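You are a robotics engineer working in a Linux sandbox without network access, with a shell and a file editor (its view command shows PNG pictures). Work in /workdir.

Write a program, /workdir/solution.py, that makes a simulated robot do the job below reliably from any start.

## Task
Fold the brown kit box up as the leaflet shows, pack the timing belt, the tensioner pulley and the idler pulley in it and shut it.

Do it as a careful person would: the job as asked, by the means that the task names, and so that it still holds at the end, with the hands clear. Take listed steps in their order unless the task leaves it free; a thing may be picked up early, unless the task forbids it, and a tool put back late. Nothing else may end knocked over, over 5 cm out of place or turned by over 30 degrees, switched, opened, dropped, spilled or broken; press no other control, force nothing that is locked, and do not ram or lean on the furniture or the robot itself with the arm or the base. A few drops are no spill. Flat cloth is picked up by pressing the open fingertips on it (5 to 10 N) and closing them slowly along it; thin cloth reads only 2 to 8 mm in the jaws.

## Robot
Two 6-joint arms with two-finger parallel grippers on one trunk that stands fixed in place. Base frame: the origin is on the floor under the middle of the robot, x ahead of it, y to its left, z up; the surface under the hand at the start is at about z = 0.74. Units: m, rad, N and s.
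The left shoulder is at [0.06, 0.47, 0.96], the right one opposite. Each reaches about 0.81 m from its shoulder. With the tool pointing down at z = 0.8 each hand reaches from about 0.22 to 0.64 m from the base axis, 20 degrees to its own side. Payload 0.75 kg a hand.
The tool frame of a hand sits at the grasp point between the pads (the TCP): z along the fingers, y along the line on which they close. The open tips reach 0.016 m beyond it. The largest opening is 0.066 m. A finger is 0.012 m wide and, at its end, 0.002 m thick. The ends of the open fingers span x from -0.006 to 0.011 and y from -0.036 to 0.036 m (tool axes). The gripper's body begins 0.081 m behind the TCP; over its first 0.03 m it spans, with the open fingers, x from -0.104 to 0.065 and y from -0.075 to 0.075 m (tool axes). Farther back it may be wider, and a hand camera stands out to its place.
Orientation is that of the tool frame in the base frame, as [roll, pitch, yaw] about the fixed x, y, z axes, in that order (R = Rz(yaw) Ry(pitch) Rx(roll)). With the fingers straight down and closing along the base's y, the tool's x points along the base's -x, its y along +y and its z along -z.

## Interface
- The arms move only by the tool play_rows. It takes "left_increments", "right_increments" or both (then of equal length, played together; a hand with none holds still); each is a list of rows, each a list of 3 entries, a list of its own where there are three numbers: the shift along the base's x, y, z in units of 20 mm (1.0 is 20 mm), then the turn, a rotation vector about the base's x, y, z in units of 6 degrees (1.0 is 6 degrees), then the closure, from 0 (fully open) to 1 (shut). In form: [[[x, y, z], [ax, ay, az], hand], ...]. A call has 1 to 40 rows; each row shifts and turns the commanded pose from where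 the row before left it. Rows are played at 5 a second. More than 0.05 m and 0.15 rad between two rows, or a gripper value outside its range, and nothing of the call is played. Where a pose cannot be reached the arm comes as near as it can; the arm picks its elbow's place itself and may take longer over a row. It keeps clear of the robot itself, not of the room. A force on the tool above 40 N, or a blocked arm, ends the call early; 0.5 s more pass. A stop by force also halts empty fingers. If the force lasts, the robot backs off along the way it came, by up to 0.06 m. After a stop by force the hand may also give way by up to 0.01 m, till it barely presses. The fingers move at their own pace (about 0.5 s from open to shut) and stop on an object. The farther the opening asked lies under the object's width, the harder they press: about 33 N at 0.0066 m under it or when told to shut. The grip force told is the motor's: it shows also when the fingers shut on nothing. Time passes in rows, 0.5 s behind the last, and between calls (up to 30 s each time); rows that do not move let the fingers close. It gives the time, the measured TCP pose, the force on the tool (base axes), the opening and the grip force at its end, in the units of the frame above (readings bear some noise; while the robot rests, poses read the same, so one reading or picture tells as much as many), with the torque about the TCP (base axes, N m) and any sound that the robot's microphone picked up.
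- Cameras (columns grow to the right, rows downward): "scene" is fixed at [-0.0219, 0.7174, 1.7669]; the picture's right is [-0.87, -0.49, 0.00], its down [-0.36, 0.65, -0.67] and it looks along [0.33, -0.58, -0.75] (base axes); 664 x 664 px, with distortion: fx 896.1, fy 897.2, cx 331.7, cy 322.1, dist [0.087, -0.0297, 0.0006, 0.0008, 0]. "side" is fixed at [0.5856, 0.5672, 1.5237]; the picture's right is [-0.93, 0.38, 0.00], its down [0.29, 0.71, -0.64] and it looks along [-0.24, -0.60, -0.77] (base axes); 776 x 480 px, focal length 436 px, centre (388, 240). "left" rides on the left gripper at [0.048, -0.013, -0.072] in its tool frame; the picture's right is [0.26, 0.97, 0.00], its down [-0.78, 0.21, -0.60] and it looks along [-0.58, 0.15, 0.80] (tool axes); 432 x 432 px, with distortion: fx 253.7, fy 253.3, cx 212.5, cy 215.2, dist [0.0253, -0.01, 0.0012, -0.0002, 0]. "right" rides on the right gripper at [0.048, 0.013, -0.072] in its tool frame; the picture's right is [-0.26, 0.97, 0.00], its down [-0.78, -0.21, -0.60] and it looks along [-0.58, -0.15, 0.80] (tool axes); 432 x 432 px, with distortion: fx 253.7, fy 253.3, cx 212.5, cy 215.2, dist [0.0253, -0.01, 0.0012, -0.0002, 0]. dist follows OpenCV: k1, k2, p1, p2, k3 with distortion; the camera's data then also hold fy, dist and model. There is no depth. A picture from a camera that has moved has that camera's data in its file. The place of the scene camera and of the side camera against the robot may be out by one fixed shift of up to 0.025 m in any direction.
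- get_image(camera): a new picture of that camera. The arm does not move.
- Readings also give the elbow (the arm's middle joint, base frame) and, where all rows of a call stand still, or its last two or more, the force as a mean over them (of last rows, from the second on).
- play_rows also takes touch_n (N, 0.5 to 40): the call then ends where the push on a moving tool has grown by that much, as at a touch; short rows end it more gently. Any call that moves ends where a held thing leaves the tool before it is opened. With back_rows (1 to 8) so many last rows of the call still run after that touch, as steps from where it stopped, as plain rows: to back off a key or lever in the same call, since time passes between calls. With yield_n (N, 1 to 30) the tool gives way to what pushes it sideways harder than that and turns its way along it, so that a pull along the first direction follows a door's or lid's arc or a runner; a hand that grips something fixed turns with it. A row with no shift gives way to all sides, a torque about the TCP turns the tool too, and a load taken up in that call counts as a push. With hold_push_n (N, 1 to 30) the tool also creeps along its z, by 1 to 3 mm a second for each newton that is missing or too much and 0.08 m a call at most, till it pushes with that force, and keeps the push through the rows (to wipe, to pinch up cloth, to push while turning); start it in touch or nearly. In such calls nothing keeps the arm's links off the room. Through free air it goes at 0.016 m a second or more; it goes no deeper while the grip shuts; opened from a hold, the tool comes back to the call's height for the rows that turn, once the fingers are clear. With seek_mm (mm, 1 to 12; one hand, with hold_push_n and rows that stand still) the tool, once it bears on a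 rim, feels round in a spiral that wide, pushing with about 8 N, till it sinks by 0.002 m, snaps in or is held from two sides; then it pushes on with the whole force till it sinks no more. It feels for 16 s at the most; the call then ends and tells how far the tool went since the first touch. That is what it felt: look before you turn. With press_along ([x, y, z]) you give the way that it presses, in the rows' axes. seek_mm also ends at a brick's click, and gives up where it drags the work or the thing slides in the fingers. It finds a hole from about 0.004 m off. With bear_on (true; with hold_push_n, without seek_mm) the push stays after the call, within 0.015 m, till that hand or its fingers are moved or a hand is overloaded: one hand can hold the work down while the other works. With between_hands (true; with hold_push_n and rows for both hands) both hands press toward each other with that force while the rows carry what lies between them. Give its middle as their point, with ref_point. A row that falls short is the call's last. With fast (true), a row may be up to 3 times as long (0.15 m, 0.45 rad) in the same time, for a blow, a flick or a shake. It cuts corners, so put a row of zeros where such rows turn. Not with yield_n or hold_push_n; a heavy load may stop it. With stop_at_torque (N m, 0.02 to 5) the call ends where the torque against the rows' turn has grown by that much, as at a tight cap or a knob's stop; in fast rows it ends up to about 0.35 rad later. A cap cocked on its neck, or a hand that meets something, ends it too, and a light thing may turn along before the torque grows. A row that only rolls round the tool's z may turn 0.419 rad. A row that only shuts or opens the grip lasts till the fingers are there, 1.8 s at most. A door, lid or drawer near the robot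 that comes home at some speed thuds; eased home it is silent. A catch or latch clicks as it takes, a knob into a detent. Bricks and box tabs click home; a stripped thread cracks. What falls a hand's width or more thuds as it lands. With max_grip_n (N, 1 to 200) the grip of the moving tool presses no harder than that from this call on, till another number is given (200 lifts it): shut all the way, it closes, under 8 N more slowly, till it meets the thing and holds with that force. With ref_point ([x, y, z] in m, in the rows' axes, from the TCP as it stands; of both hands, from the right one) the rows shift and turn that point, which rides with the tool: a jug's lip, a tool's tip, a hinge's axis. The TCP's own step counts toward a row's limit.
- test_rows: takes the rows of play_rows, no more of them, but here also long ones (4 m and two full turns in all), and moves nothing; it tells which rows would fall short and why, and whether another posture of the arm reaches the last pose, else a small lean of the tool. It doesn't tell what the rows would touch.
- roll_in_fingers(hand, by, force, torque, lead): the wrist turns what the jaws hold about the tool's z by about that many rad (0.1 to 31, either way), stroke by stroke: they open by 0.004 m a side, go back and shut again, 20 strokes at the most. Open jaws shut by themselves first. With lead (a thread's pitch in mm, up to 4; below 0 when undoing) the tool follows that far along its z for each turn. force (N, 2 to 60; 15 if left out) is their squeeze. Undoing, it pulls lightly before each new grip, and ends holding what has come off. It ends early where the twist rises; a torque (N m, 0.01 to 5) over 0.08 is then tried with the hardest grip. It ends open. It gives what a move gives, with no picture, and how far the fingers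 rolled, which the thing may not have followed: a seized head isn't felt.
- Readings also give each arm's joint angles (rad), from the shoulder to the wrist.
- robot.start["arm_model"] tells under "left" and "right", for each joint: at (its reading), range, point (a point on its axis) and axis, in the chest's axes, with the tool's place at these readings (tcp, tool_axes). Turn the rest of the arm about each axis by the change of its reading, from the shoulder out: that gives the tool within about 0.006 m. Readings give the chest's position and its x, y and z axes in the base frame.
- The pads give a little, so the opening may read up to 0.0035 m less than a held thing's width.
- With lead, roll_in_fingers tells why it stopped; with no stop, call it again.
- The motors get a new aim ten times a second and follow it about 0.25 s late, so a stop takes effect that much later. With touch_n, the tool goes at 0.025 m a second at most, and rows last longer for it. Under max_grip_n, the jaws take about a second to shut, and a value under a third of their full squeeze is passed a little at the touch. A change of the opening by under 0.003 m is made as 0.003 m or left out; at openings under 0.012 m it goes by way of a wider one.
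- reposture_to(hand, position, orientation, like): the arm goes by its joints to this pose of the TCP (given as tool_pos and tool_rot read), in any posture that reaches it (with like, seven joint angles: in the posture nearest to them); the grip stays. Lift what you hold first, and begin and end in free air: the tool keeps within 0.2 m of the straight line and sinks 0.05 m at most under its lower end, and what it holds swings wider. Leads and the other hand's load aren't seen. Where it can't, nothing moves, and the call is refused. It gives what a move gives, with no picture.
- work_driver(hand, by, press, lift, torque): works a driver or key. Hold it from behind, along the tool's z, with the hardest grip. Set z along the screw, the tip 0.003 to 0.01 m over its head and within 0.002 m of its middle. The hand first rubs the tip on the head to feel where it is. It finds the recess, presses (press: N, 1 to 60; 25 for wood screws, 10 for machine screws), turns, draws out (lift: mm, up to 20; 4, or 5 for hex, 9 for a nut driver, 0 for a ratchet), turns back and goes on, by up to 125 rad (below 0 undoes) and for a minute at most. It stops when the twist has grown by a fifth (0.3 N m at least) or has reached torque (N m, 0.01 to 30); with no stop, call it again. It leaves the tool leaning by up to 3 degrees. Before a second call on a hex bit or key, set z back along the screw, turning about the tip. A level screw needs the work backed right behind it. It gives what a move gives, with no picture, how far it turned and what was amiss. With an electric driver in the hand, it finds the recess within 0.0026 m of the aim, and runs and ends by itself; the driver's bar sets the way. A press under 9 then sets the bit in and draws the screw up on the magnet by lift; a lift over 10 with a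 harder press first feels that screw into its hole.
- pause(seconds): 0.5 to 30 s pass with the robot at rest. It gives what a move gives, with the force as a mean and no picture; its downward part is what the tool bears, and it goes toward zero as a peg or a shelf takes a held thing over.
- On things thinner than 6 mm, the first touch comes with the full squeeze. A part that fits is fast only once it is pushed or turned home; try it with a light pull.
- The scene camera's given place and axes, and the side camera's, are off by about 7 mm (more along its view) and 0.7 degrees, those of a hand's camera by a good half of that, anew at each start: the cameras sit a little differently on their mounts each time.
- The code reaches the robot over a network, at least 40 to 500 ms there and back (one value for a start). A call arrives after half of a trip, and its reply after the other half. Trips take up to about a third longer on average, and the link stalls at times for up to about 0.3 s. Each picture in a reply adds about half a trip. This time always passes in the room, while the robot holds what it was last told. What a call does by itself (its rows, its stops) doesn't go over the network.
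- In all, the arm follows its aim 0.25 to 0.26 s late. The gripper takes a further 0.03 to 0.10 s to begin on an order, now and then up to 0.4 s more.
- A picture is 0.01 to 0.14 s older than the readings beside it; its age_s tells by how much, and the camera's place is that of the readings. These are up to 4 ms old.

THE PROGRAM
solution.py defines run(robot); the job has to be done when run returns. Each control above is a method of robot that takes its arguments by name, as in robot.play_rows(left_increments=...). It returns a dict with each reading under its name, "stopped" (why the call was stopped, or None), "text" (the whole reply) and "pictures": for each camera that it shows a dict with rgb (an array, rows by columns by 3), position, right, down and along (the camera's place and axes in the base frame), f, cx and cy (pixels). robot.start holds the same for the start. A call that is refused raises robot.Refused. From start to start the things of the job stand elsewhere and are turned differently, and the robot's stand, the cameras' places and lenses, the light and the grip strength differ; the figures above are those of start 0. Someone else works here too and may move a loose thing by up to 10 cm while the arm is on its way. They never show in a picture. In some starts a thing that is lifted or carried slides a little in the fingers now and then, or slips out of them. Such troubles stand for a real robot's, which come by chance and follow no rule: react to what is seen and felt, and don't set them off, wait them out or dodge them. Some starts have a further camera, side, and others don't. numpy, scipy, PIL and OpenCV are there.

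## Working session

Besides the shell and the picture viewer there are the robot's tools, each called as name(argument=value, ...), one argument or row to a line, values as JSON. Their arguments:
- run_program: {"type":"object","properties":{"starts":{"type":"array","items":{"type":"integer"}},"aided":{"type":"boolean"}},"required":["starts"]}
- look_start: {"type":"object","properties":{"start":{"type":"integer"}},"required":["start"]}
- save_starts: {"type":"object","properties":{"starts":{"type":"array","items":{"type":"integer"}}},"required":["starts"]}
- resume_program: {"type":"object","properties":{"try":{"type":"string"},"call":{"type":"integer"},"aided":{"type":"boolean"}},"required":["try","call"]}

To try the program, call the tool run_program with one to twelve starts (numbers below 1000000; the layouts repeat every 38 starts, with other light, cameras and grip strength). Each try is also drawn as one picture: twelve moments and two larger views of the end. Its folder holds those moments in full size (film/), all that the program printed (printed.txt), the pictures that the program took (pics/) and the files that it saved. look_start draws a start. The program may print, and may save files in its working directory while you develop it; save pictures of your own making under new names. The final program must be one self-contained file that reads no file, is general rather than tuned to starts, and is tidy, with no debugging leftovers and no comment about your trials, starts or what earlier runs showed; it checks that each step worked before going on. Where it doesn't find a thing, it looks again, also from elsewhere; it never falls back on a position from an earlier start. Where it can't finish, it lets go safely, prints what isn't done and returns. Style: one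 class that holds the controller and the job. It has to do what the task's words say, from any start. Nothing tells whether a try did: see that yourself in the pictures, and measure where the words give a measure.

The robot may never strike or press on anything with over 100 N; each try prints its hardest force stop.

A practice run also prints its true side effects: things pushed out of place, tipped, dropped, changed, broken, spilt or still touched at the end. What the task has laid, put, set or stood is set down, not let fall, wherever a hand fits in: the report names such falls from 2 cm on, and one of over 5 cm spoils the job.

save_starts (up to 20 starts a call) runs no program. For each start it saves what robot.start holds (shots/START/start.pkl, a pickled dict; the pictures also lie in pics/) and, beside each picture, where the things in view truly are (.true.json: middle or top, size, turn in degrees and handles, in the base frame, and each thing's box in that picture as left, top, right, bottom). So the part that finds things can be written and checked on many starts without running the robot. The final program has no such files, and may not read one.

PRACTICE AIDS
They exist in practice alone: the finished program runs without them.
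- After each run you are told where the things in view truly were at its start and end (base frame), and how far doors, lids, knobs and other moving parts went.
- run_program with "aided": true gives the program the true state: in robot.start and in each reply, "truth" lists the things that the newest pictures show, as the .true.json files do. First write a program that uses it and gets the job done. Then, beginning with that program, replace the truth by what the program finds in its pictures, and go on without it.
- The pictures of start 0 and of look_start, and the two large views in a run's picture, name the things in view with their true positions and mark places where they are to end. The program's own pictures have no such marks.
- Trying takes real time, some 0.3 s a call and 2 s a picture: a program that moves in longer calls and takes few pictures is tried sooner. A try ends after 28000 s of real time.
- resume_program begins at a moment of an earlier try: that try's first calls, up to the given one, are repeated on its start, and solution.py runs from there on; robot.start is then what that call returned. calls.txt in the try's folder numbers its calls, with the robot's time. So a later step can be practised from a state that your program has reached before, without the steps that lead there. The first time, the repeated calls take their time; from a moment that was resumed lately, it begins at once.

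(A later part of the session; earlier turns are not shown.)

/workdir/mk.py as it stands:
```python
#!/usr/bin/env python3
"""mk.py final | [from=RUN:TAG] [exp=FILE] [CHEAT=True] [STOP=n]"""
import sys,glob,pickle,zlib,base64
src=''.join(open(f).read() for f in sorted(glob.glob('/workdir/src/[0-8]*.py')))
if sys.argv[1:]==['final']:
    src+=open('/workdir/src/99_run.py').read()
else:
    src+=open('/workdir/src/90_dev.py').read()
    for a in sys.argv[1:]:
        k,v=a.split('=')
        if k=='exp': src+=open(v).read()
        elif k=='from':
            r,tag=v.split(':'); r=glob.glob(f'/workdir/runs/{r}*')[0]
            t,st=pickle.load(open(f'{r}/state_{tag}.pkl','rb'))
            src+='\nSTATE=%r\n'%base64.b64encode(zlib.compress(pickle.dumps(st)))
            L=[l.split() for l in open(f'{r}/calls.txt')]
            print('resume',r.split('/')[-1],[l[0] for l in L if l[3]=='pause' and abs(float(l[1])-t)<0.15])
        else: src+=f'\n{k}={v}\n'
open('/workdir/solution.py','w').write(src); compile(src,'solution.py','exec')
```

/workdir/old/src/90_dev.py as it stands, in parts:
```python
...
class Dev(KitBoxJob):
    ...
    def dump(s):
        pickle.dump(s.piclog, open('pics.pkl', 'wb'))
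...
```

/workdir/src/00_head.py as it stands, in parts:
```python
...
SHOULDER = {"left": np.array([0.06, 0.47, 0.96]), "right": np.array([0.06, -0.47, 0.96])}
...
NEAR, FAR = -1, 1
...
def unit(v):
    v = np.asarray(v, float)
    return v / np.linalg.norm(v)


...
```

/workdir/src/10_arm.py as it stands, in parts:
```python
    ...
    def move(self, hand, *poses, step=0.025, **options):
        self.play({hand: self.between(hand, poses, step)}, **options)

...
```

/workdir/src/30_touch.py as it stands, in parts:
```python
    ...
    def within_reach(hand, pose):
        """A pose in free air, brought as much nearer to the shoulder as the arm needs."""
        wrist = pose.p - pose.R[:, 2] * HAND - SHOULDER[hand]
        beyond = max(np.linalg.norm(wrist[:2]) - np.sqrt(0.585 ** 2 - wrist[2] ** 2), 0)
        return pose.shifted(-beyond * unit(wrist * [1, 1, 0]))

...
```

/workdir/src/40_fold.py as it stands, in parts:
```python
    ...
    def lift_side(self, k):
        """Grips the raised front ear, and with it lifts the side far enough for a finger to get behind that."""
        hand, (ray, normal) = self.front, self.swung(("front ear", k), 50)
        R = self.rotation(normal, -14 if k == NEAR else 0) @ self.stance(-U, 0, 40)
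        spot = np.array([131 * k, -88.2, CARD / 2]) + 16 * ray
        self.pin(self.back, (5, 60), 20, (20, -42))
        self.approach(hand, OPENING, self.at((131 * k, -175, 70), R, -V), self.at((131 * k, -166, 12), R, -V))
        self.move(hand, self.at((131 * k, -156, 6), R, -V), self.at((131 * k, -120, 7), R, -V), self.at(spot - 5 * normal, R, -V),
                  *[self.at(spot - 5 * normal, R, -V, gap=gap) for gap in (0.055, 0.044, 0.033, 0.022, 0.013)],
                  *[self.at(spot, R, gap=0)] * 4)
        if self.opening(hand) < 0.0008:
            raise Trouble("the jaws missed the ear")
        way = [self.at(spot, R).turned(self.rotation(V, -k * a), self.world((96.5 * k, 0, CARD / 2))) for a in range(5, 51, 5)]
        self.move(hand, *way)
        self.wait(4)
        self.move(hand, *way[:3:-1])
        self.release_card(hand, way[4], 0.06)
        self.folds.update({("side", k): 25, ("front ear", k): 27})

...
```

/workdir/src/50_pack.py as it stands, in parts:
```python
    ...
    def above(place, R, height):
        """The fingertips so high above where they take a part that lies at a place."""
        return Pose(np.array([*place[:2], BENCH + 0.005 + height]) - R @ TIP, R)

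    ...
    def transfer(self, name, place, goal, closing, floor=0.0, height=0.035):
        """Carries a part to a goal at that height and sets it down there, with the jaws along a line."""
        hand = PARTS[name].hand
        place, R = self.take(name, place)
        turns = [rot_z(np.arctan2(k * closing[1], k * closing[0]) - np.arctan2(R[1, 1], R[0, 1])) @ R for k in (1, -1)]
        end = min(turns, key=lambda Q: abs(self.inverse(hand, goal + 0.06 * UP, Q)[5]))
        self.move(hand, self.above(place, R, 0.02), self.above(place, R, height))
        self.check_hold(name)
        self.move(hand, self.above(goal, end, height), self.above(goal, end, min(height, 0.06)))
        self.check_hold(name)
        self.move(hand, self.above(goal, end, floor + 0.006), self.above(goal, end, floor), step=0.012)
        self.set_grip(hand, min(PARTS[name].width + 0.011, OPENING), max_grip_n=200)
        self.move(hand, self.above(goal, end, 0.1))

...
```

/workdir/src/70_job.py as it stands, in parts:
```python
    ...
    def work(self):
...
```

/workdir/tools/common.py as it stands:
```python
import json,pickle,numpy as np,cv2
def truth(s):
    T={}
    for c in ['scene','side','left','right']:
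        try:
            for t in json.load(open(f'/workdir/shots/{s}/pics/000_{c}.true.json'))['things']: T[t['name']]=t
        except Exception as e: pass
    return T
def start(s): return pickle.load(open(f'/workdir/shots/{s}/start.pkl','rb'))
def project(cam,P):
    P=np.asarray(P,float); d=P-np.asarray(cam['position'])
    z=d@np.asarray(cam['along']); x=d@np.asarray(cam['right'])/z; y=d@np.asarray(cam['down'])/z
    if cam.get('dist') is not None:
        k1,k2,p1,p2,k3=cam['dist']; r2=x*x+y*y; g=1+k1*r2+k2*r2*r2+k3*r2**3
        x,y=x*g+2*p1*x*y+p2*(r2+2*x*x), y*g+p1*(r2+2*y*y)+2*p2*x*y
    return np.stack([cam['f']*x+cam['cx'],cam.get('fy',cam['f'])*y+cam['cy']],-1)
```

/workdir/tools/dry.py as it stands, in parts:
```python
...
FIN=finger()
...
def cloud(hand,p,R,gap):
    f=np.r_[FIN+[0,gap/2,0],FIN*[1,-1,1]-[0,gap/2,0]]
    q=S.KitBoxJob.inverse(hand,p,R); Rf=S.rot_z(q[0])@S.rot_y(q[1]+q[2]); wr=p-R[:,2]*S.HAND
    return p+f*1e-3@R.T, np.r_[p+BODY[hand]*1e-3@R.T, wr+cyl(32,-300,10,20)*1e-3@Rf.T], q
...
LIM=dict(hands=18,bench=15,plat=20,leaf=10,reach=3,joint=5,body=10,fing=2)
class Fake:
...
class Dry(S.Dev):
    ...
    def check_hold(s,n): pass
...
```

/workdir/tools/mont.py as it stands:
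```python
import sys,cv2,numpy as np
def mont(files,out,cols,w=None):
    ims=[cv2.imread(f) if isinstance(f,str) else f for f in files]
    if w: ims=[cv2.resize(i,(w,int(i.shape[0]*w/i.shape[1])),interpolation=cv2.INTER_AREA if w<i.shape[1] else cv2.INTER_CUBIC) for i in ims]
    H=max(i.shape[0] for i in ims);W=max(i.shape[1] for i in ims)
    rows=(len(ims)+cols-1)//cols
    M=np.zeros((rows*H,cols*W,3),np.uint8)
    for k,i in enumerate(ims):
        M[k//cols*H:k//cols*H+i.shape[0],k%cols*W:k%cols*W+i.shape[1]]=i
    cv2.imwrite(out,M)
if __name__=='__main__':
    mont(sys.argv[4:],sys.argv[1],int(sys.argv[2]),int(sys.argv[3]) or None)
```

View /workdir/v/a.png

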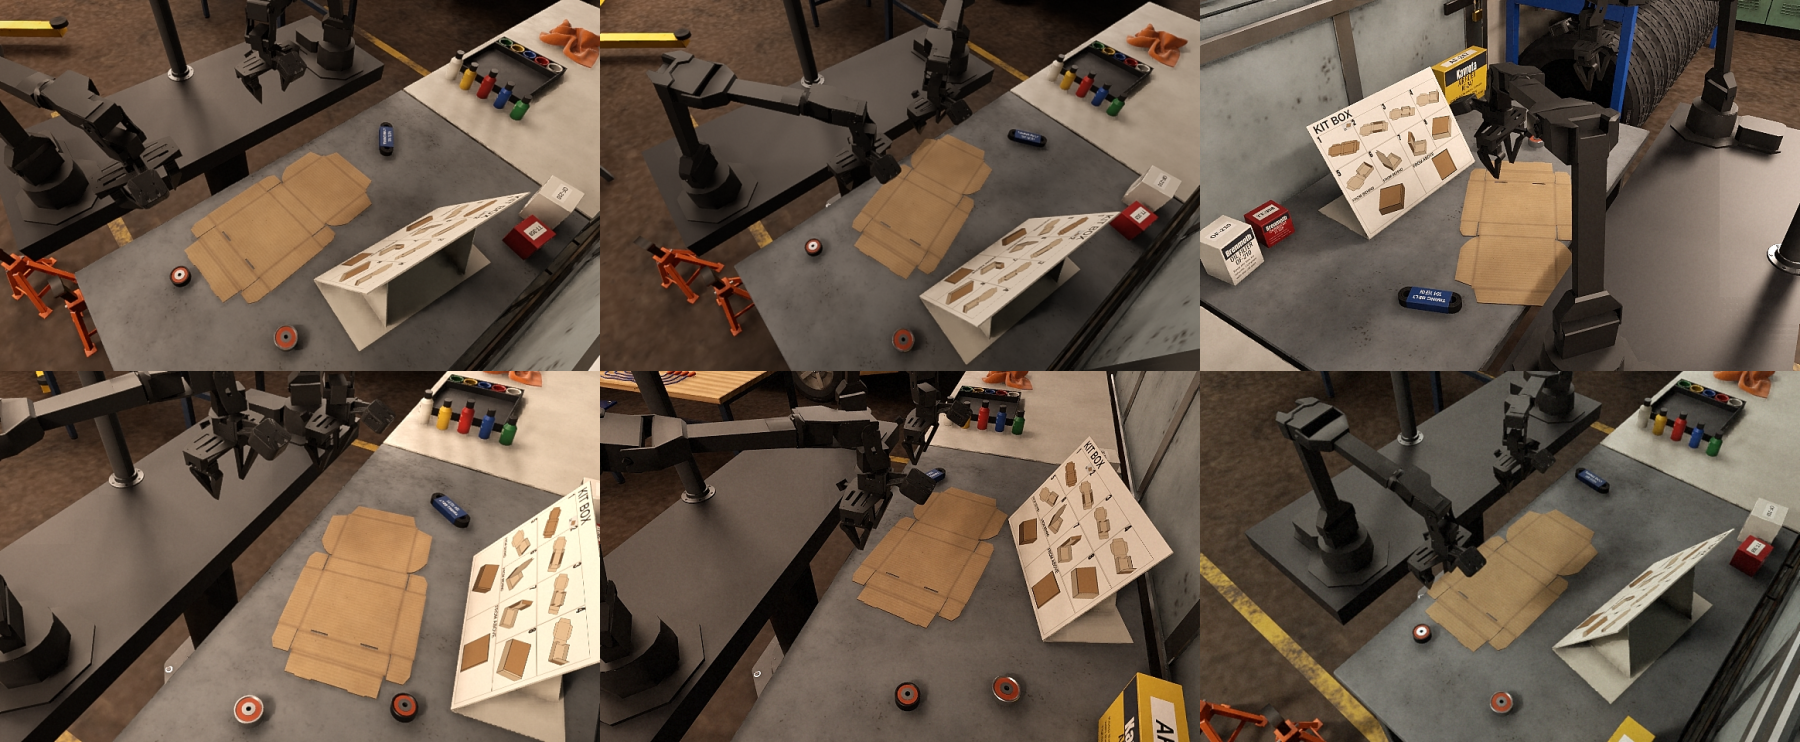

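```bash
cd /workdir && cat > tools/leaf.py <<'E'
import sys,pickle; sys.path.insert(0,'/workdir/tools')
from common import *
from scipy.optimize import minimize
def quad(x):
    c,s=np.cos(x[2]),np.sin(x[2]); W,L,t=x[3:6]
    a=np.array([-s,c,0]); up=np.array([c*np.sin(t),s*np.sin(t),np.cos(t)]); o=np.array([x[0],x[1],0.745])
    return np.array([o-a*W/2,o+a*W/2,o+a*W/2+up*L,o-a*W/2+up*L])
def fit(n,shape=None):
    S=start(n); E=[]
    for c in ('scene','side'):
        p=S['pictures'][c]; rgb=cv2.GaussianBlur(p['rgb'].astype(np.float32),(0,0),1.0)
        b=rgb[...,2]; w=np.clip((b-0.62*np.percentile(b,99))/15,-1,1); w=cv2.morphologyEx(w,cv2.MORPH_CLOSE,np.ones((7,7)))
        w[rgb.max(2)<55]*=0.2
        E.append((p,cv2.GaussianBlur(w,(0,0),1.5)))
    def cost(x):
        x=np.r_[x,shape] if shape is not None else x
        q=quad(x); s=0
        g=np.linspace(-0.06,1.06,40); A,B=np.meshgrid(g,g); P=q[0]+A[...,None]*(q[1]-q[0])+B[...,None]*(q[3]-q[0])
        sign=np.where((A>0)&(A<1)&(B>0)&(B<1),np.where((A>.07)&(A<.93)&(B>.07)&(B<.93),0.15,1),-1)
        for p,w in E:
            px=project(p,P).astype(np.float32); s+=(cv2.remap(w,px[...,0],px[...,1],cv2.INTER_LINEAR)*sign).sum()
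        return -s
    seeds=[np.r_[x,y,a] for x in np.arange(0.6,0.78,0.02) for y in np.arange(-0.25,0.3,0.025) for a in np.arange(-0.5,0.51,0.1)]
    if shape is None: seeds=[np.r_[s,0.42,0.33,0.5] for s in seeds]
    x=min(seeds,key=cost)
    r=minimize(cost,x,method='Nelder-Mead',options=dict(initial_simplex=np.r_[[x],x+np.diag([.02,.02,.08,.03,.03,.1][:len(x)])],maxfev=900))
    return r.x,r.fun
if __name__=='__main__':
    X=[fit(n) for n in (37,9,16,0)]
    for x,f in X: print(x.round(3),f)
    shape=np.median([x[3:] for x,f in X],0); out={}
    for n in range(38):
        x,f=fit(n,shape); out[n]=np.r_[x,shape]; q=quad(out[n]); print(n,int(f),(q[:2,:2]*1e3).round().astype(int).tolist(),end='; ')
    pickle.dump(out,open('/workdir/tools/leaf.pkl','wb'))
E
python3 tools/leaf.py
```

```text
[0.679 0.063 0.314 0.431 0.308 0.497] -857.1551467336772
[ 0.654  0.112 -0.082  0.433  0.313  0.48 ] -1040.7322691890877
[ 0.631 -0.086 -0.152  0.435  0.306  0.55 ] -1088.6116159521043
[ 0.67  -0.106  0.14   0.437  0.304  0.544] -1090.3426426746882
0 -1070 [[702, -318], [641, 111]]; 1 -1003 [[704, -175], [718, 259]]; 2 -888 [[776, -166], [631, 243]]; 3 -923 [[638, -288], [596, 144]]; 4 -807 [[756, -254], [624, 160]]; 5 -1075 [[678, -163], [628, 268]]; 6 -973 [[634, -169], [622, 265]]; 7 -1021 [[640, -173], [672, 260]]; 8 -995 [[618, -258], [654, 174]]; 9 -975 [[633, -109], [673, 323]]; 10 -891 [[634, -209], [633, 225]]; 11 -1161 [[663, -46], [784, 371]]; 12 -1088 [[591, -197], [588, 237]]; 13 -915 [[621, -220], [653, 213]]; 14 -1084 [[646, -218], [726, 209]]; 15 -1094 [[645, -270], [601, 162]]; 16 -1025 [[603, -304], [666, 126]]; 17 -800 [[614, -265], [628, 168]]; 18 -1231 [[637, -231], [679, 201]]; 19 -953 [[671, -298], [591, 129]]; 20 -1076 [[632, -144], [620, 289]]; 21 -878 [[671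, -189], [644, 244]]; 22 -702 [[702, -277], [648, 153]]; 23 -731 [[802, -170], [658, 240]]; 24 -1063 [[637, -134], [651, 300]]; 25 -1082 [[724, -138], [637, 287]]; 26 -1130 [[608, -179], [748, 232]]; 27 -967 [[645, -266], [647, 168]]; 28 -844 [[766, -215], [686, 211]]; 29 -941 [[669, -226], [654, 208]]; 30 -916 [[654, -203], [677, 230]]; 31 -855 [[603, -232], [651, 199]]; 32 -1010 [[614, -91], [658, 341]]; 33 -1178 [[657, -154], [668, 280]]; 34 -1017 [[729, -197], [645, 229]]; 35 -1040 [[623, -144], [696, 284]]; 36 -927 [[665, -293], [603, 137]]; 37 -851 [[744, -140], [610, 273]]; 
```

```bash
cd /workdir && cat > tools/dryleaf.py <<'E'
"""clearance to the true leaflet, joints and reach only"""
import sys,os,pickle,numpy as np
sys.path.insert(0,'/workdir/tools')
import dry as D, leaf
S=D.S; LF=pickle.load(open('/workdir/tools/leaf.pkl','rb'))
BODY={h:D.BODY[h][::3] for h in S.HANDS}; D.BODY.update(BODY); D.FIN=D.FIN[::3]
def check(s,poses,gaps):
    q=leaf.quad(LF[s.n]); a=S.unit(q[1]-q[0]); b=S.unit(q[3]-q[0]); nrm=np.cross(a,b); Wd,L=LF[s.n][3:5]; o={}
    for h in s.ways:
        F,B,j=D.cloud(h,*poses[h][:2],gaps[h]); P=np.r_[F,B]-q[0]; k=h[0]
        x,y,z=P@a,P@b,P@nrm; e=np.maximum(np.abs(x-Wd/2)-Wd/2,np.abs(y-L/2)-L/2)
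        d=np.where((e<0)&(z>0),-np.minimum(z,-e),np.hypot(np.maximum(e,0),z))
        i=d.argmin(); o[k+'leaf']=d[i]*1e3; o[k+'leaf_n']=str(np.round((P[i]+q[0]-poses[h][0])@poses[h][1]*1e3).astype(int))
        p,R=poses[h][:2]; o[k+'reach']=(0.598-np.linalg.norm(p-R[:,2]*S.HAND-S.SHOULDER[h]))*1e3
        o[k+'joint'],o[k+'joint_n']=min(zip(np.degrees([3.05-abs(j[3]),3.05-abs(j[5]),j[4]-0.17,2.2-j[4],1.22-j[1],3.1-j[2]]),'q3 q5 q4 q4+ q1 q2'.split()))
    return o
D.check=check; D.LIM.update(joint=2,leaf=6)
os.chdir('/tmp')
for n in [int(a) for a in sys.argv[1:] if a.isdigit()] or range(38):
    s=D.Dry(D.Fake(n)); s.n=n; print(n)
    try: s.work()
    except S.Trouble as e: print(e)
E
(python3 tools/dryleaf.py $(seq 0 18) > /tmp/a.txt 2>&1 & python3 tools/dryleaf.py $(seq 19 37) > /tmp/b.txt 2>&1; wait; cat /tmp/a.txt /tmp/b.txt | tr '\n' ' ' | sed 's/ \([0-9][0-9]*\)   !/\n\1 !/g' | cut -c1-700)
```

```text
0   ! transfer:1132 rreach -1@15/23  1 2 3 4 5
6 ! lift_side:777 lleaf 3@9/13 [-118    8 -103]   ! transfer:1132 rreach -1@16/24  7
8 ! lift_side:777 rleaf -0@6/13 [-118  -16 -103] 9 10 11
12 ! sweep_side:810 rleaf 4@37/38 [-19  75 -78] 13 14 15
16 ! lift_side:776 rleaf -5@27/28 [-118  -16 -103]   ! lift_side:777 rleaf -12@9/13 [-118  -16 -103]   ! lift_side:783 rleaf 2@0/10 [-118  -16 -103]
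17 ! lift_side:777 rleaf -5@7/13 [-118  -16 -103] 18 19 20 21 22 23 24 25 26 27
28 ! transfer:1132 rreach -1@15/23 
29 ! transfer:1132 rreach -1@11/19  30
31 ! lift_side:777 rleaf -4@5/13 [-118    8 -103] 32 33 34
35 ! transfer:1130 rreach -1@9/10 
36 ! take:1113 rjoint 2@3/4 q4   ! take:1114 rjoint 2@0/2 q4 37 
```

```bash
cd /workdir && cat > tools/sub.py <<'E'
def sub(f,a,b,n=1):
    f='/workdir/src/'+f if '/' not in f else f
    s=open(f).read(); assert s.count(a)>=1,(f,a); open(f,'w').write(s.replace(a,b) if n==0 else s.replace(a,b,n))
E
python3 - <<'E'
import sys; sys.path.insert(0,'tools'); from sub import sub
sub('40_fold.py','-14 if k == NEAR else 0','-14 if k == NEAR else 10')
sub('50_pack.py','''        self.move(hand, self.above(place, R, 0.02), self.above(place, R, height))
        self.check_hold(name)
        self.move(hand, self.above(goal, end, height), self.above(goal, end, min(height, 0.06)))
''','''        self.move(hand, self.above(place, R, 0.02), self.within_reach(hand, self.above(place, R, height)))
        self.check_hold(name)
        self.move(hand, self.within_reach(hand, self.above(goal, end, height)), self.above(goal, end, min(height, 0.06)))
''')
sub('50_pack.py','self.move(hand, self.above(goal, end, 0.1))','self.move(hand, self.above(goal, end, 0.06))')
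E
./mk.py CHEAT=True; python3 tools/dryleaf.py 16 17 31 6 12 0 35 & ONLY=lift_side,pack python3 tools/dry.py 1 0 | grep -v leaf; wait
```

```text
1 calls 270 rows 2822
0 calls 260 rows 2793
16
  ! lift_side:776 rleaf -23@17/18 [-118   -8 -110]
  ! lift_side:777 rleaf -36@9/13 [-118  -24 -118]
  ! lift_side:783 rleaf -22@0/10 [-118  -24 -118]
17
  ! lift_side:777 rleaf -26@5/13 [-118  -16 -103]
  ! lift_side:783 rleaf -15@0/10 [-118  -16 -103]
31
  ! lift_side:777 rleaf -25@4/13 [-118    8 -103]
  ! lift_side:783 rleaf -9@0/10 [-118   24 -118]
6
  ! lift_side:776 lleaf 4@17/18 [-111  -24 -103]
  ! lift_side:777 lleaf -21@8/13 [-118    8 -103]
  ! lift_side:783 lleaf -9@0/10 [-118   16 -110]
12
  ! sweep_side:810 rleaf 4@37/38 [-19  75 -78]
0
35
```

```bash
cd /workdir && python3 - <<'E'
import sys; sys.path.insert(0,'tools'); from sub import sub
sub('40_fold.py','-14 if k == NEAR else 10','-14 if k == NEAR else -9')
E
./mk.py CHEAT=True; python3 tools/dryleaf.py 16 17 31 6 12 8 & ONLY=lift_side python3 tools/dry.py 1 0 | grep -v leaf; wait
```

```text
  ! lift_side:783 rbench 11@9/10 , rbody 8@9/10 inner wall
  ! lift_side:785 rbench 11@0/6 , rbody 8@0/6 inner wall
1 calls 270 rows 2831
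  ! lift_side:783 lbench 11@9/10 , lbody 8@9/10 inner wall
  ! lift_side:785 lbench 11@0/6 , lbody 8@0/6 inner wall
0 calls 260 rows 2802
16
17
31
6
12
  ! sweep_side:810 rleaf 4@37/38 [-19  75 -78]
8
```

```bash
cd /workdir && python3 - <<'E'
import sys; sys.path.insert(0,'tools'); from sub import sub
sub('40_fold.py','-14 if k == NEAR else -9','-14 if k == NEAR else -6')
E
./mk.py CHEAT=True; python3 tools/dryleaf.py 16 17 & ONLY=lift_side python3 tools/dry.py 1 | grep -v leaf; wait
```

```text
1 calls 270 rows 2831
16
  ! lift_side:777 rleaf 3@9/13 [-118  -16 -103]
17
```

run_program(
  starts=[1],
  aided=true,
)

```text
start 1: the program ran to its end; ended at 1092 s after 518 calls; force stops 0; side effects: none; picture: runs/057_start1/film.png
truly, at the start (base frame, m): brown kit box middle [0.435, -0.091, 0.741], turned -3.0 degrees; timing belt middle [0.381, 0.353, 0.751], turned -1.0 degrees; brown kit box inside top [0.435, -0.089, 0.743], turned -3.0 degrees; tensioner pulley middle [0.606, -0.284, 0.751], turned -124.0 degrees; idler pulley middle [0.423, -0.333, 0.751], turned -152.0 degrees; brown kit box left front ear middle [0.308, -0.201, 0.741], turned to -0.0 degrees (shut 90.0, open 0.0); brown kit box wall top middle [0.427, -0.234, 0.741], turned to -0.0 degrees (shut 90.0, open 0.0); brown kit box front wall middle [0.428, -0.207, 0.741], turned to -0.0 degrees (shut 90.0, open 0.0); brown kit box inner wall middle [0.425, -0.261, 0.741], turned to 0.0 degrees (shut 90.0, open 0.0); brown kit box left side middle [0.315, -0.084, 0.741], turned to 0.0 degrees (shut 90.0, open 0.0); brown kit box left back ear middle [0.322, 0.031, 0.741], turned to 0.0 degrees (shut 90.0, open 0.0); brown kit box right front ear middle [0.549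, -0.216, 0.741], turned to -0.0 degrees (shut 90.0, open 0.0); brown kit box left lid wing middle [0.339, 0.145, 0.741], turned to 0.0 degrees (shut 90.0, open 0.0); brown kit box right side middle [0.556, -0.098, 0.741], turned to 0.0 degrees (shut 90.0, open 0.0); brown kit box back wall middle [0.442, 0.024, 0.741], turned to -0.0 degrees (shut 90.0, open 0.0); brown kit box lid middle [0.449, 0.135, 0.741], turned to 0.0 degrees (shut 90.0, open 0.0)
truly, at the end (base frame, m): brown kit box wall top middle [0.401, -0.082, 0.79], turned to 81.2 degrees (shut 90.0, open 0.0); brown kit box front wall middle [0.4, -0.085, 0.766], turned to 89.5 degrees (shut 90.0, open 0.0); brown kit box inner wall middle [0.401, -0.078, 0.767], turned to 97.9 degrees (shut 90.0, open 0.0); brown kit box lid middle [0.404, 0.012, 0.787], turned to 91.5 degrees (shut 90.0, open 0.0); brown kit box left lid wing middle [0.313, 0.013, 0.769], turned to 93.7 degrees (shut 90.0, open 0.0); brown kit box left side middle [0.308, 0.011, 0.766], turned to 90.1 degrees (shut 90.0, open 0.0); brown kit box right lid wing middle [0.496, 0.006, 0.769], turned to 91.1 degrees (shut 90.0, open 0.0); brown kit box right side middle [0.501, 0.003, 0.766], turned to 89.3 degrees (shut 90.0, open 0.0); brown kit box back wall middle [0.408, 0.098, 0.766], turned to 90.0 degrees (shut 90.0, open 0.0)
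truly, parts that move: brown kit box left front ear turns from 90 (shut) to 0 (open) degrees: -0 at the start, -60.9 to 139.8 on the way, 89.6 at the end; brown kit box wall top turns from 90 (shut) to 0 (open) degrees: -0 at the start, -0.1 to 98.4 on the way, 81.2 at the end; brown kit box front wall turns from 90 (shut) to 0 (open) degrees: -0 at the start, -0 to 90.6 on the way, 89.5 at the end; brown kit box inner wall turns from 90 (shut) to 0 (open) degrees: 0 at the start, 0 to 109.4 on the way, 97.9 at the end; brown kit box left side turns from 90 (shut) to 0 (open) degrees: 0 at the start, 0 to 155.1 on the way, 90.1 at the end; brown kit box left back ear turns from 90 (shut) to 0 (open) degrees: 0 at the start, -52.3 to 148.7 on the way, 89.6 at the end; brown kit box right front ear turns from 90 (shut) to 0 (open) degrees: -0 at the start, -25.4 to 139.9 on the way, 89.6 at the end; brown kit box left lid wing turns from 90 (shut) to 0 (open) degrees: 0 at the start, -0.1 to 158.3 on the way, 93.7 at the end
Trouble on the way to clear the bench: the tensioner pulley is no longer where it was.
Trouble on the way to clear the bench: the tensioner pulley is no longer where it was.
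Trouble on the way to pack the tensioner pulley: the tensioner pulley is no longer where it was.
steps 24
```

```bash
cd /workdir && grep -v '^      \.' runs/057_start1/log.txt | cut -c1-190
```

```text
survey 14 [430.8 -92.2  -3.8] [-4.2 -1.2 -0. ]
1 clear_bench  t=73
      match timing belt left 0.57 [410.  352.5  -4. ] [33.2  0.7]
      match timing belt scene 0.83 [378.5 357.   -4. ] [1.7 5.2]
      match tensioner pulley right 0.43 [ 602.  -286.5    0. ] [ 0.2 -1.3]
      match tensioner pulley scene 0.87 [ 599.  -283.5    0. ] [-2.8  1.7]
      match idler pulley right 0.98 [ 419. -333.    0.] [0.2 1.2]
      match tensioner pulley right 0.09 [ 627.5 -156.     0. ] [ 25.7 129.2]
   TROUBLE the tensioner pulley is no longer where it was ['clear_bench:1183', 'set_aside:1175']
   true | box [0 0] 1 
      match timing belt left 0.54 [408.5 342.  -76. ] [31.7 -9.8]
      match timing belt scene 0.83 [378.5 357.   -4. ] [1.7 5.2]
      match tensioner pulley right 0.44 [ 602. -288.    0.] [ 0.2 -2.8]
      match tensioner pulley scene 0.87 [ 599.  -283.5    0. ] [-2.8  1.7]
      match idler pulley right 0.98 [ 419. -333.    0.] [0.2 1.2]
      match tensioner pulley right 0.87 [ 600.5 -283.5    0. ] [-1.3  1.7]
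      match tensioner pulley right 0.00 [ 600.5 -283.5    0. ] [-1.3  1.7]
   TROUBLE the tensioner pulley is no longer where it was ['clear_bench:1183', 'set_aside:1175']
   true | box [0 0] 0 
      match timing belt left 0.56 [389. 354.  -4.] [12.2  2.2]
      match timing belt scene 0.83 [378.5 357.   -4. ] [1.7 5.2]
      match tensioner pulley right 0.44 [ 602.  -286.5    0. ] [ 0.2 -1.3]
      match tensioner pulley scene 0.87 [ 599.  -283.5    0. ] [-2.8  1.7]
      match idler pulley right 0.98 [ 419. -333.    0.] [0.2 1.2]
      match tensioner pulley right 0.87 [ 600.5 -283.5    0. ] [-1.3  1.7]
      match tensioner pulley right 0.88 [ 600.5 -285.     0. ] [-1.3  0.2]
      match idler pulley right 0.95 [ 417.5 -334.5    0. ] [-1.3 -0.3]
      match idler pulley right 0.89 [ 419.  -334.5    0. ] [ 0.2 -0.3]
   true | box [0 0] 0 
2 slide_blank  t=176
   true | box [ 2 -3] -1 
3 pick_up_ear -1 t=196
   true | box [ 1 -2] 0 
4 lift_side -1 t=221
   true | box [ 1 -1] -1 sN25 feN35
5 sweep_side -1 t=250
   true | box [2 0] 0 sN92 feN-27 beN-28
6 pick_up_ear 1 t=288
   true | box [1 0] 1 sN92 feN-27 beN-28
7 lift_side 1 t=307
   true | box [-1  0] 0 sN92 feN-27 beN-28 sF25
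8 sweep_side 1 t=335
   true | box [-7 -3] -3 sN92 beN-28 sF83 feF-3
9 turn_ear 1 t=381
   true | box [-2  1] 0 sN92 feN-27 beN-28 sF83 feF80
10 turn_ear -1 t=419
   true | box [ 1 -1] 0 sN85 feN81 beN-28 sF83 feF80
11 sweep_ear 1 t=466
   true | box [0 4] 0 sN85 feN81 beN-28 sF75 feF80 beF90
12 sweep_ear -1 t=497
   true | box [0 0] 0 sN88 feN81 beN88 sF75 feF80 beF90
13 lift_front  t=520
   true | box [5 5] 0 fw18 sN90 feN82 beN88 feF80 beF90
14 roll_front  t=552
   >> stopped in row 15 (right hand): the held thing left the tool; the commanded pose is now the measured one
   >> stopped in row 3 (right hand): the held thing left the tool; the commanded pose is now the measured one
   true | box [0 0] 0 fw90 wt77 iw102 sN91 feN90 beN88 sF89 feF90 beF90
15 raise_back  t=596
   >> heard: click, click
   true | box [-1 -2] 0 fw90 wt80 iw99 bw40 lid6 sN91 feN90 sF89 feF90
16 turn_wing -1 t=651
   true | box [-1  1] 1 fw90 wt80 iw99 bw40 lid7 sN90 feN90 wN80 sF89 feF90
17 turn_wing 1 t=700
   true | box [-1  0] 0 fw90 wt81 iw98 bw40 lid7 sN90 feN90 wN80 sF89 feF90 wF80
18 pinch_wing 1 t=747
   true | box [-5  0] 3 fw90 wt81 iw98 bw41 lid7 sN90 feN90 wN80 sF89 feF90 wF91
19 pinch_wing -1 t=795
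   >> stopped in row 8 (left hand): the held thing left the tool; the commanded pose is now the measured one
   true | box [0 2] -1 fw90 wt81 iw98 bw41 lid7 sN90 feN90 wN94 sF89 feF90 wF91
20 bend_flap  t=854
   true | box [0 0] 0 fw90 wt81 iw98 bw38 lid7 flap64 sN90 feN90 wN94 sF89 feF90 wF91
21 pack timing belt t=899
      match timing belt left 0.59 [408.5 352.5  -2. ] [31.7  0.7]
      match timing belt scene 0.83 [378.5 355.5  -4. ] [1.7 3.7]
      match timing belt left 0.99 [380.  352.5  -2. ] [3.2 0.7]
      match timing belt left 0.99 [380.  352.5  -2. ] [3.2 0.7]
      match timing belt left 0.97 [399.6  46.2  -2. ] [-0.2  1.5]
   true | box [0 0] 0 fw90 wt81 iw98 bw38 lid7 flap64 sN90 beN87 wN94 sF89 feF90 wF91
22 pack tensioner pulley t=940
      match tensioner pulley right 0.88 [ 579.5 -403.5    0. ] [-1.3 -0.3]
      match tensioner pulley right 0.03 [ 653.  -304.5    0. ] [72.2 98.7]
   TROUBLE the tensioner pulley is no longer where it was ['pack:1201', 'transfer:1127']
   true | box [0 0] 0 fw90 wt81 iw98 bw39 lid7 flap64 sN90 feN90 wN94 sF89 feF90 wF91
      match tensioner pulley right 0.88 [ 578.  -403.5    0. ] [-2.8 -0.3]
      match tensioner pulley right 0.86 [ 581. -402.    0.] [0.2 1.2]
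      match tensioner pulley right 0.88 [ 579.5 -403.5    0. ] [-1.3 -0.3]
      match tensioner pulley right 0.87 [354.7 -17.9   0. ] [-1.1 -0.7]
   true | box [-1  0] 0 fw90 wt81 iw98 bw38 lid7 flap64 sN90 feN90 wN94 sF89 feF90 wF91
23 pack idler pulley t=998
      match idler pulley right 0.98 [ 419. -399.    0.] [-0.8  1.2]
      match idler pulley right 0.95 [ 419.  -400.5    0. ] [-0.8 -0.3]
      match idler pulley right 0.91 [ 419.  -400.5    0. ] [-0.8 -0.3]
      match idler pulley right 0.92 [433.2 -20.6   0. ] [-1.6 -0.4]
   true | box [0 0] 0 fw90 wt81 iw98 bw38 lid7 flap64 sN90 feN90 wN94 sF89 feF90 wF91
24 shut_lid  t=1032
   true | box [ 1 -4] 0 fw90 wt81 iw98 bw90 lid92 flap89 sN90 feN90 beN90 wN94 sF89 wF91
```

View /workdir/runs/057_start1/film.png

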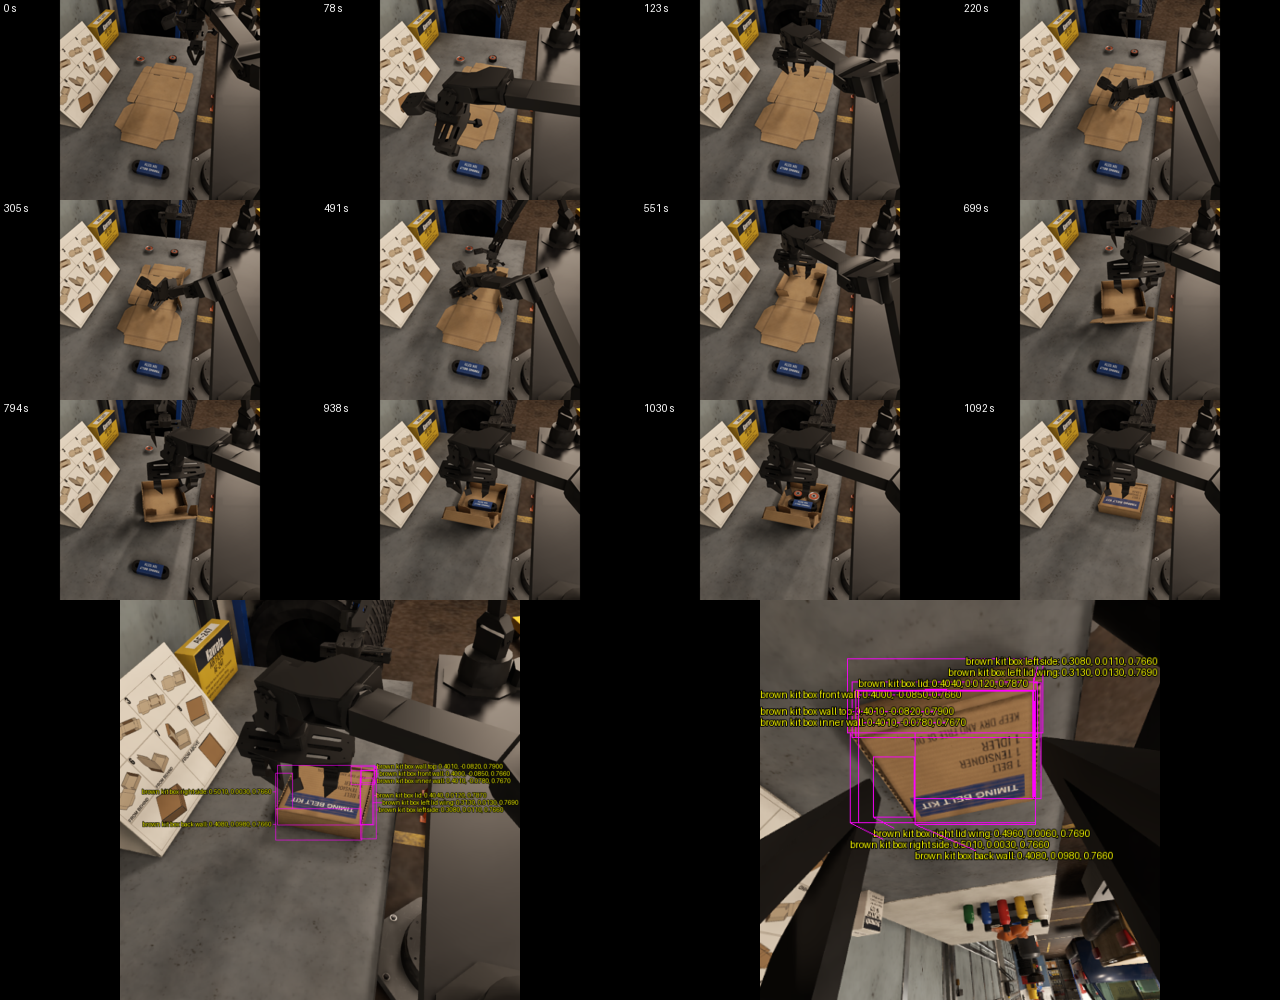

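```bash
cd /workdir && awk '/^14 roll/,/^16 turn/' runs/057_start1/log.txt | cut -c1-170 | head -32; awk '/^2 slide/,/^3 pick/' runs/057_start1/log.txt | cut -c1-200; ls runs/057_start1/pics | grep png | sed -n 15,45p | tr '\n' ' '; du -sh runs/057_start1; df -h /workdir | tail -1
```

```text
14 roll_front  t=552
      .pin:682 B[14.3 53.9 13.5] e[-0.7 -1.1 -0.6] F[-4  5  3] g0.0 | box [0 0] 0 fw18 sN90 feN82 beN88 sF75 feF80 beF90
      .pin:683 B[13.7 54.3  5.3] e[-1.2 -0.7  0.3] F[-5  4 20] g0.0 | box [0 0] 0 fw18 sN90 feN82 beN88 sF75 feF80 beF90
      .roll_front:898 F[   0.3 -211.5   12.8] e[ 0.1 -1.2  0.1] F[-3  0  2] g0.0 | box [0 0] 0 fw18 sN90 feN82 beN88 sF75 feF80 beF90
      .roll_front:899 F[   1.9 -120.7   75. ] e[1.7 0.1 2.7] F[-4 -5  2] g46.4 | box [0 0] 0 fw79 wt8 iw6 sN87 feN88 beN88 sF75 feF86 beF90
   >> stopped in row 15 (right hand): the held thing left the tool; the commanded pose is now the measured one
      .roll_front:900 F[  2.8 -73.7  22.6] e[ 2.7 -1.   1.6] F[ 1 -2  9] g42.6 | box [0 0] 0 fw91 wt98 iw23 sN91 feN92 beN88 sF90 feF92 beF90
   >> stopped in row 3 (right hand): the held thing left the tool; the commanded pose is now the measured one
      .roll_front:901 F[  2.1 -79.3  13.4] e[ 2. -1.  2.] F[-2 -5  7] g28.4 | box [1 0] 0 fw90 wt98 iw53 sN91 feN90 beN88 sF90 feF90 beF90
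      .roll_front:902 F[  3.  -79.8   6.2] e[ 3.1 -1.8  2.2] F[-2 -5  7] g28.1 | box [1 0] 0 fw90 wt98 iw58 sN91 feN90 beN88 sF90 feF90 beF90
      .roll_front:903 F[  2.8 -88.8   5.5] e[ 2.7 -0.6  1.5] F[3 3 0] g8.4 | box [1 0] 0 fw90 wt71 iw109 sN91 feN90 beN88 sF88 feF90 beF90
      .roll_front:906 F[  2.8 -88.8   5.3] e[ 2.7 -0.6 -0.2] F[3 2 8] g8.4 | box [1 0] 0 fw90 wt71 iw109 sN91 feN90 beN88 sF88 feF90 beF90
      .roll_front:906 F[  2.7 -88.9   5.1] e[ 2.6 -0.7 -0.1] F[ 9  6 14] g8.4 | box [0 0] 0 fw90 wt71 iw109 sN91 feN90 beN88 sF88 feF90 beF90
      .roll_front:906 F[  2.7 -88.9   4.9] e[ 2.6 -0.7 -0.2] F[ 5  5 18] g8.4 | box [0 0] 0 fw90 wt72 iw108 sN91 feN90 beN88 sF88 feF90 beF90
      .roll_front:906 F[  2.7 -89.    4.5] e[ 2.6 -0.8 -0.4] F[10  7 24] g8.4 | box [0 0] 0 fw90 wt75 iw106 sN91 feN90 beN88 sF88 feF90 beF90
      .roll_front:909 F[  0.6 -90.9   2.4] e[ 0.6 -2.6 -2.1] F[-1 -2  3] g24.4 | box [0 0] 0 fw90 wt76 iw102 sN91 feN90 beN88 sF89 feF90 beF90
   true | box [0 0] 0 fw90 wt77 iw102 sN91 feN90 beN88 sF89 feF90 beF90
15 raise_back  t=596
      .raise_back:958 B[-286.1  294.7  256.1] e[-0.4  1.2 -4.4] F[ 0 -3  0] g65.8 | box [-2  4] 0 fw90 wt78 iw102 sN91 feN90 beN87 sF89 feF90 beF90
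      .take_rim:920 F[ -0.2 -89.2  61.7] e[-0.3 -1.1  1.7] F[0 1 2] g40.0 | box [-2  4] 0 fw90 wt78 iw102 sN91 feN90 beN87 sF89 feF90 beF90
      .take_rim:921 F[ -0.1 -87.9  20.4] e[-0.2  0.4  0.4] F[2 0 2] g40.0 | box [-2  4] 0 fw90 wt78 iw102 sN91 feN90 beN87 sF89 feF90 beF90
      .take_rim:922 F[ -0.3 -87.4  19.8] e[-0.4  0.9 -0.2] F[1 1 4] g8.4 | box [-3  2] 0 fw90 wt78 iw102 sN91 feN90 beN87 sF89 feF90 beF90
      .raise_back:963 F[   0.7 -101.5   18.5] e[ 0.7 -0.9 -0.7] F[-5 -3  4] g8.4 | box [ -2 -17] 0 fw90 wt78 iw102 sN91 feN90 beN87 sF89 feF90 beF90
      .raise_back:965 B[-136.5  239.7  224.2] e[ 2.   1.9 -0.8] F[ 0  3 -1] g65.8 | box [ -2 -16] 0 fw90 wt78 iw102 bw52 sN91 feN90 sF89 feF90 beF90
      .raise_back:967 B[-122.2  212.5  209.2] e[-1.2  0.1  0.6] F[-1  5  0] g65.8 | box [ -2 -16] 0 fw90 wt78 iw102 bw52 sN91 feN90 sF89 feF90 beF90
      .raise_back:968 B[-122.2  210.7  208.9] e[-1.2 -1.6  0.3] F[-1  2 -1] g1.7 | box [ -2 -16] 0 fw90 wt78 iw102 bw54 sN91 feN90 sF89 feF90 beF90
   >> heard: click, click
      .raise_back:974 F[  0.9 -90.8  19.5] e[ 0.9 -2.6 -0.5] F[-5 -4  7] g8.4 B[-121.9  200.3  147.8] e[-0.9 -0.4 -0.3] F[-2  5  1] g1.7 | box [-2 -2] 0 fw90 wt80 iw101 b
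      .raise_back:976 B[-123.4   40.7  177.3] e[-2.4  0.6  0.5] F[-1 14 -2] g1.7 | box [-2 -2] 0 fw90 wt80 iw101 bw92 lid20 sN91 feN90 beN90 sF89 feF90
      .raise_back:978 B[-121.3  211.7  140.2] e[-0.4 -2.2  0.9] F[ 1 -5 -2] g1.7 | box [-1 -2] 0 fw90 wt80 iw100 bw45 lid5 sN91 feN90 sF89 feF90 beF90
      .raise_back:979 B[-158.   251.4  188.1] e[-1.9 -1.3  2.3] F[-1 -3 -1] g20.0 | box [-1 -2] 0 fw90 wt80 iw101 sN91 feN90 beN88 sF89 feF90 beF90
      .leave_rim:927 F[ -0.4 -87.8  19.6] e[-0.4  0.6 -0.4] F[-5 -3  2] g24.4 | box [-1 -2] 0 fw90 wt80 iw99 sN91 feN90 beN88 sF89 feF90 beF90
2 slide_blank  t=176
      .slide_blank:744 B[ 33.7 189.4  17.3] e[ 3.7 -0.6  1.3] F[ 1 -1  2] g0.0 | box [0 0] 0 
      .slide_blank:744 F[   1.1 -100.3   17.1] e[ 1.  -0.3  1.1] F[1 0 2] g0.0 | box [0 0] 0 
      .slide_blank:749 B[ 28.3 190.5  32.1] e[-1.6  0.4 -1.9] F[ 0  1 -3] g0.0 F[  -1.3 -100.    33.8] e[-1.3 -0.  -0.2] F[ 1  1 -3] g0.0 | box [ 2 -3] -1 
   true | box [ 2 -3] -1 
3 pick_up_ear -1 t=196
025_left.png 028_left.png 030_left.png 033_left.png 035_left.png 038_left.png 043_left.png 044_scene.png 046_right.png 047_scene.png 049_right.png 052_right.png 059_right.png 060_left.png 061_scene.png 062_side.png 064_left.png 065_scene.png 067_right.png 068_scene.png 070_right.png 073_right.png 075_right.png 082_right.png 083_left.png 084_scene.png 085_side.png 087_left.png 088_scene.png 090_right.png 091_scene.png 149M	runs/057_start1
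/dev/vda        252G  2.3G   79G   3% /
```

```bash
cd /workdir/runs/057_start1/pics && python3 ../../../tools/mont.py ../../../v/a.png 4 432 043_left.png 046_right.png 049_right.png 052_right.png 073_right.png 075_right.png 059_right.png 060_left.png
```

```text
(no output)
```

View /workdir/v/a.png

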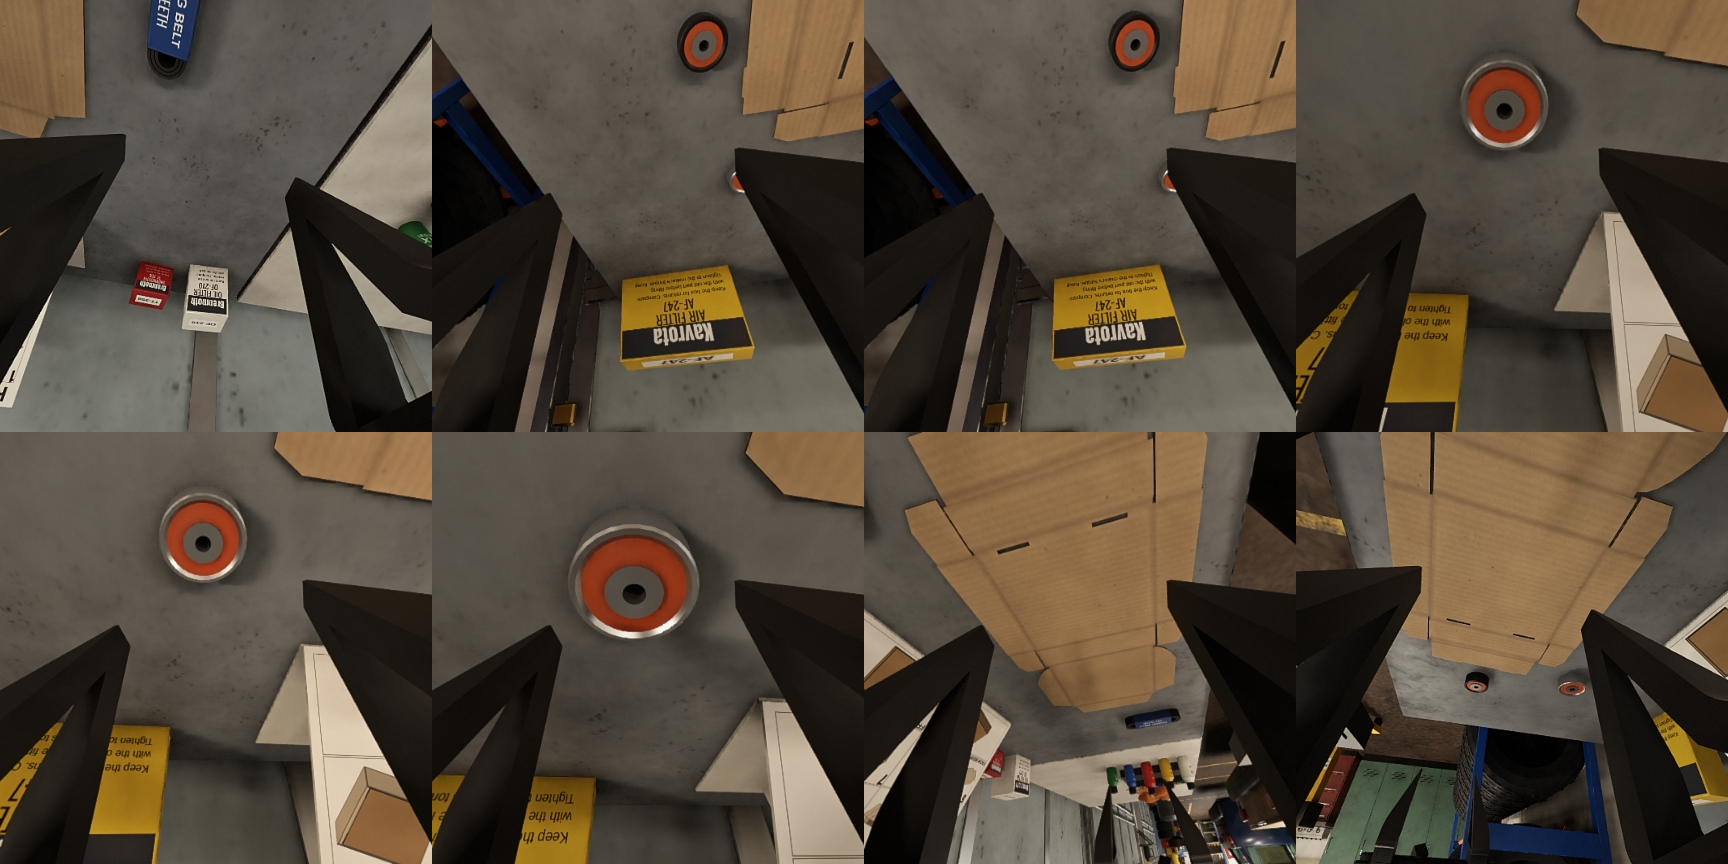

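```bash
cd /workdir && cat tools/t9.py | head -30; ls runs/057_start1 | head -40 | tr '\n' ' '; ls runs/057_start1/pics | head -8; cat runs/057_start1/pics/052_right.json | head -c 900
```

```text
import sys,numpy as np,cv2,time
sys.path.insert(0,'/workdir'); sys.path.insert(0,'/workdir/tools')
import solution as S
from common import *
for n in range(38):
    st=start(n); s=S.KitBoxJob(type('R',(),{'start':st})); T=truth(n); o=f'{n:2d}'
    for name,part in S.PARTS.items():
        o+=' |'
        for c in ('scene','side'):
            p=dict(st['pictures'][c],name=c); p['axes']=np.column_stack([p['right'],p['down'],p['along']]); p['position']=np.array(p['position'])
            m=1 if part.hand=='left' else -1
            sc,(x,y,a)=s.match_part(name,p,(0.5,m*0.36),(0.27,0.28)); e=np.hypot(x-T[name]['centre'][0],y-T[name]['centre'][1])*1e3
            o+=f' {sc:.2f}/{e:<3.0f}'+('' if name!=S.BELT else '%3.0f'%((np.degrees(a)-T[name]['yaw']+90)%180-90))
    print(o)
calls.txt film film.png log.txt pics pics.pkl printed.txt solution.py state_1.pkl state_10.pkl state_11.pkl state_12.pkl state_13.pkl state_14.pkl state_15.pkl state_16.pkl state_17.pkl state_18.pkl state_19.pkl state_2.pkl state_20.pkl state_21.pkl state_22.pkl state_23.pkl state_24.pkl state_3.pkl state_4.pkl state_5.pkl state_6.pkl state_7.pkl state_8.pkl state_9.pkl 000_left.json
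000_left.png
000_right.json
000_right.png
000_scene.json
000_scene.png
000_side.json
000_side.png
{"position": [0.5438, -0.2884, 0.927], "right": [-0.0841, 0.9963, 0.0185], "down": [0.7105, 0.047, 0.7022], "along": [0.6987, 0.0722, -0.7118], "f": 253.7, "cx": 212.5, "cy": 215.2, "fy": 253.3, "dist": [0.0253, -0.01, 0.0012, -0.0002, 0], "model": "radial", "age_s": 0.099}
```

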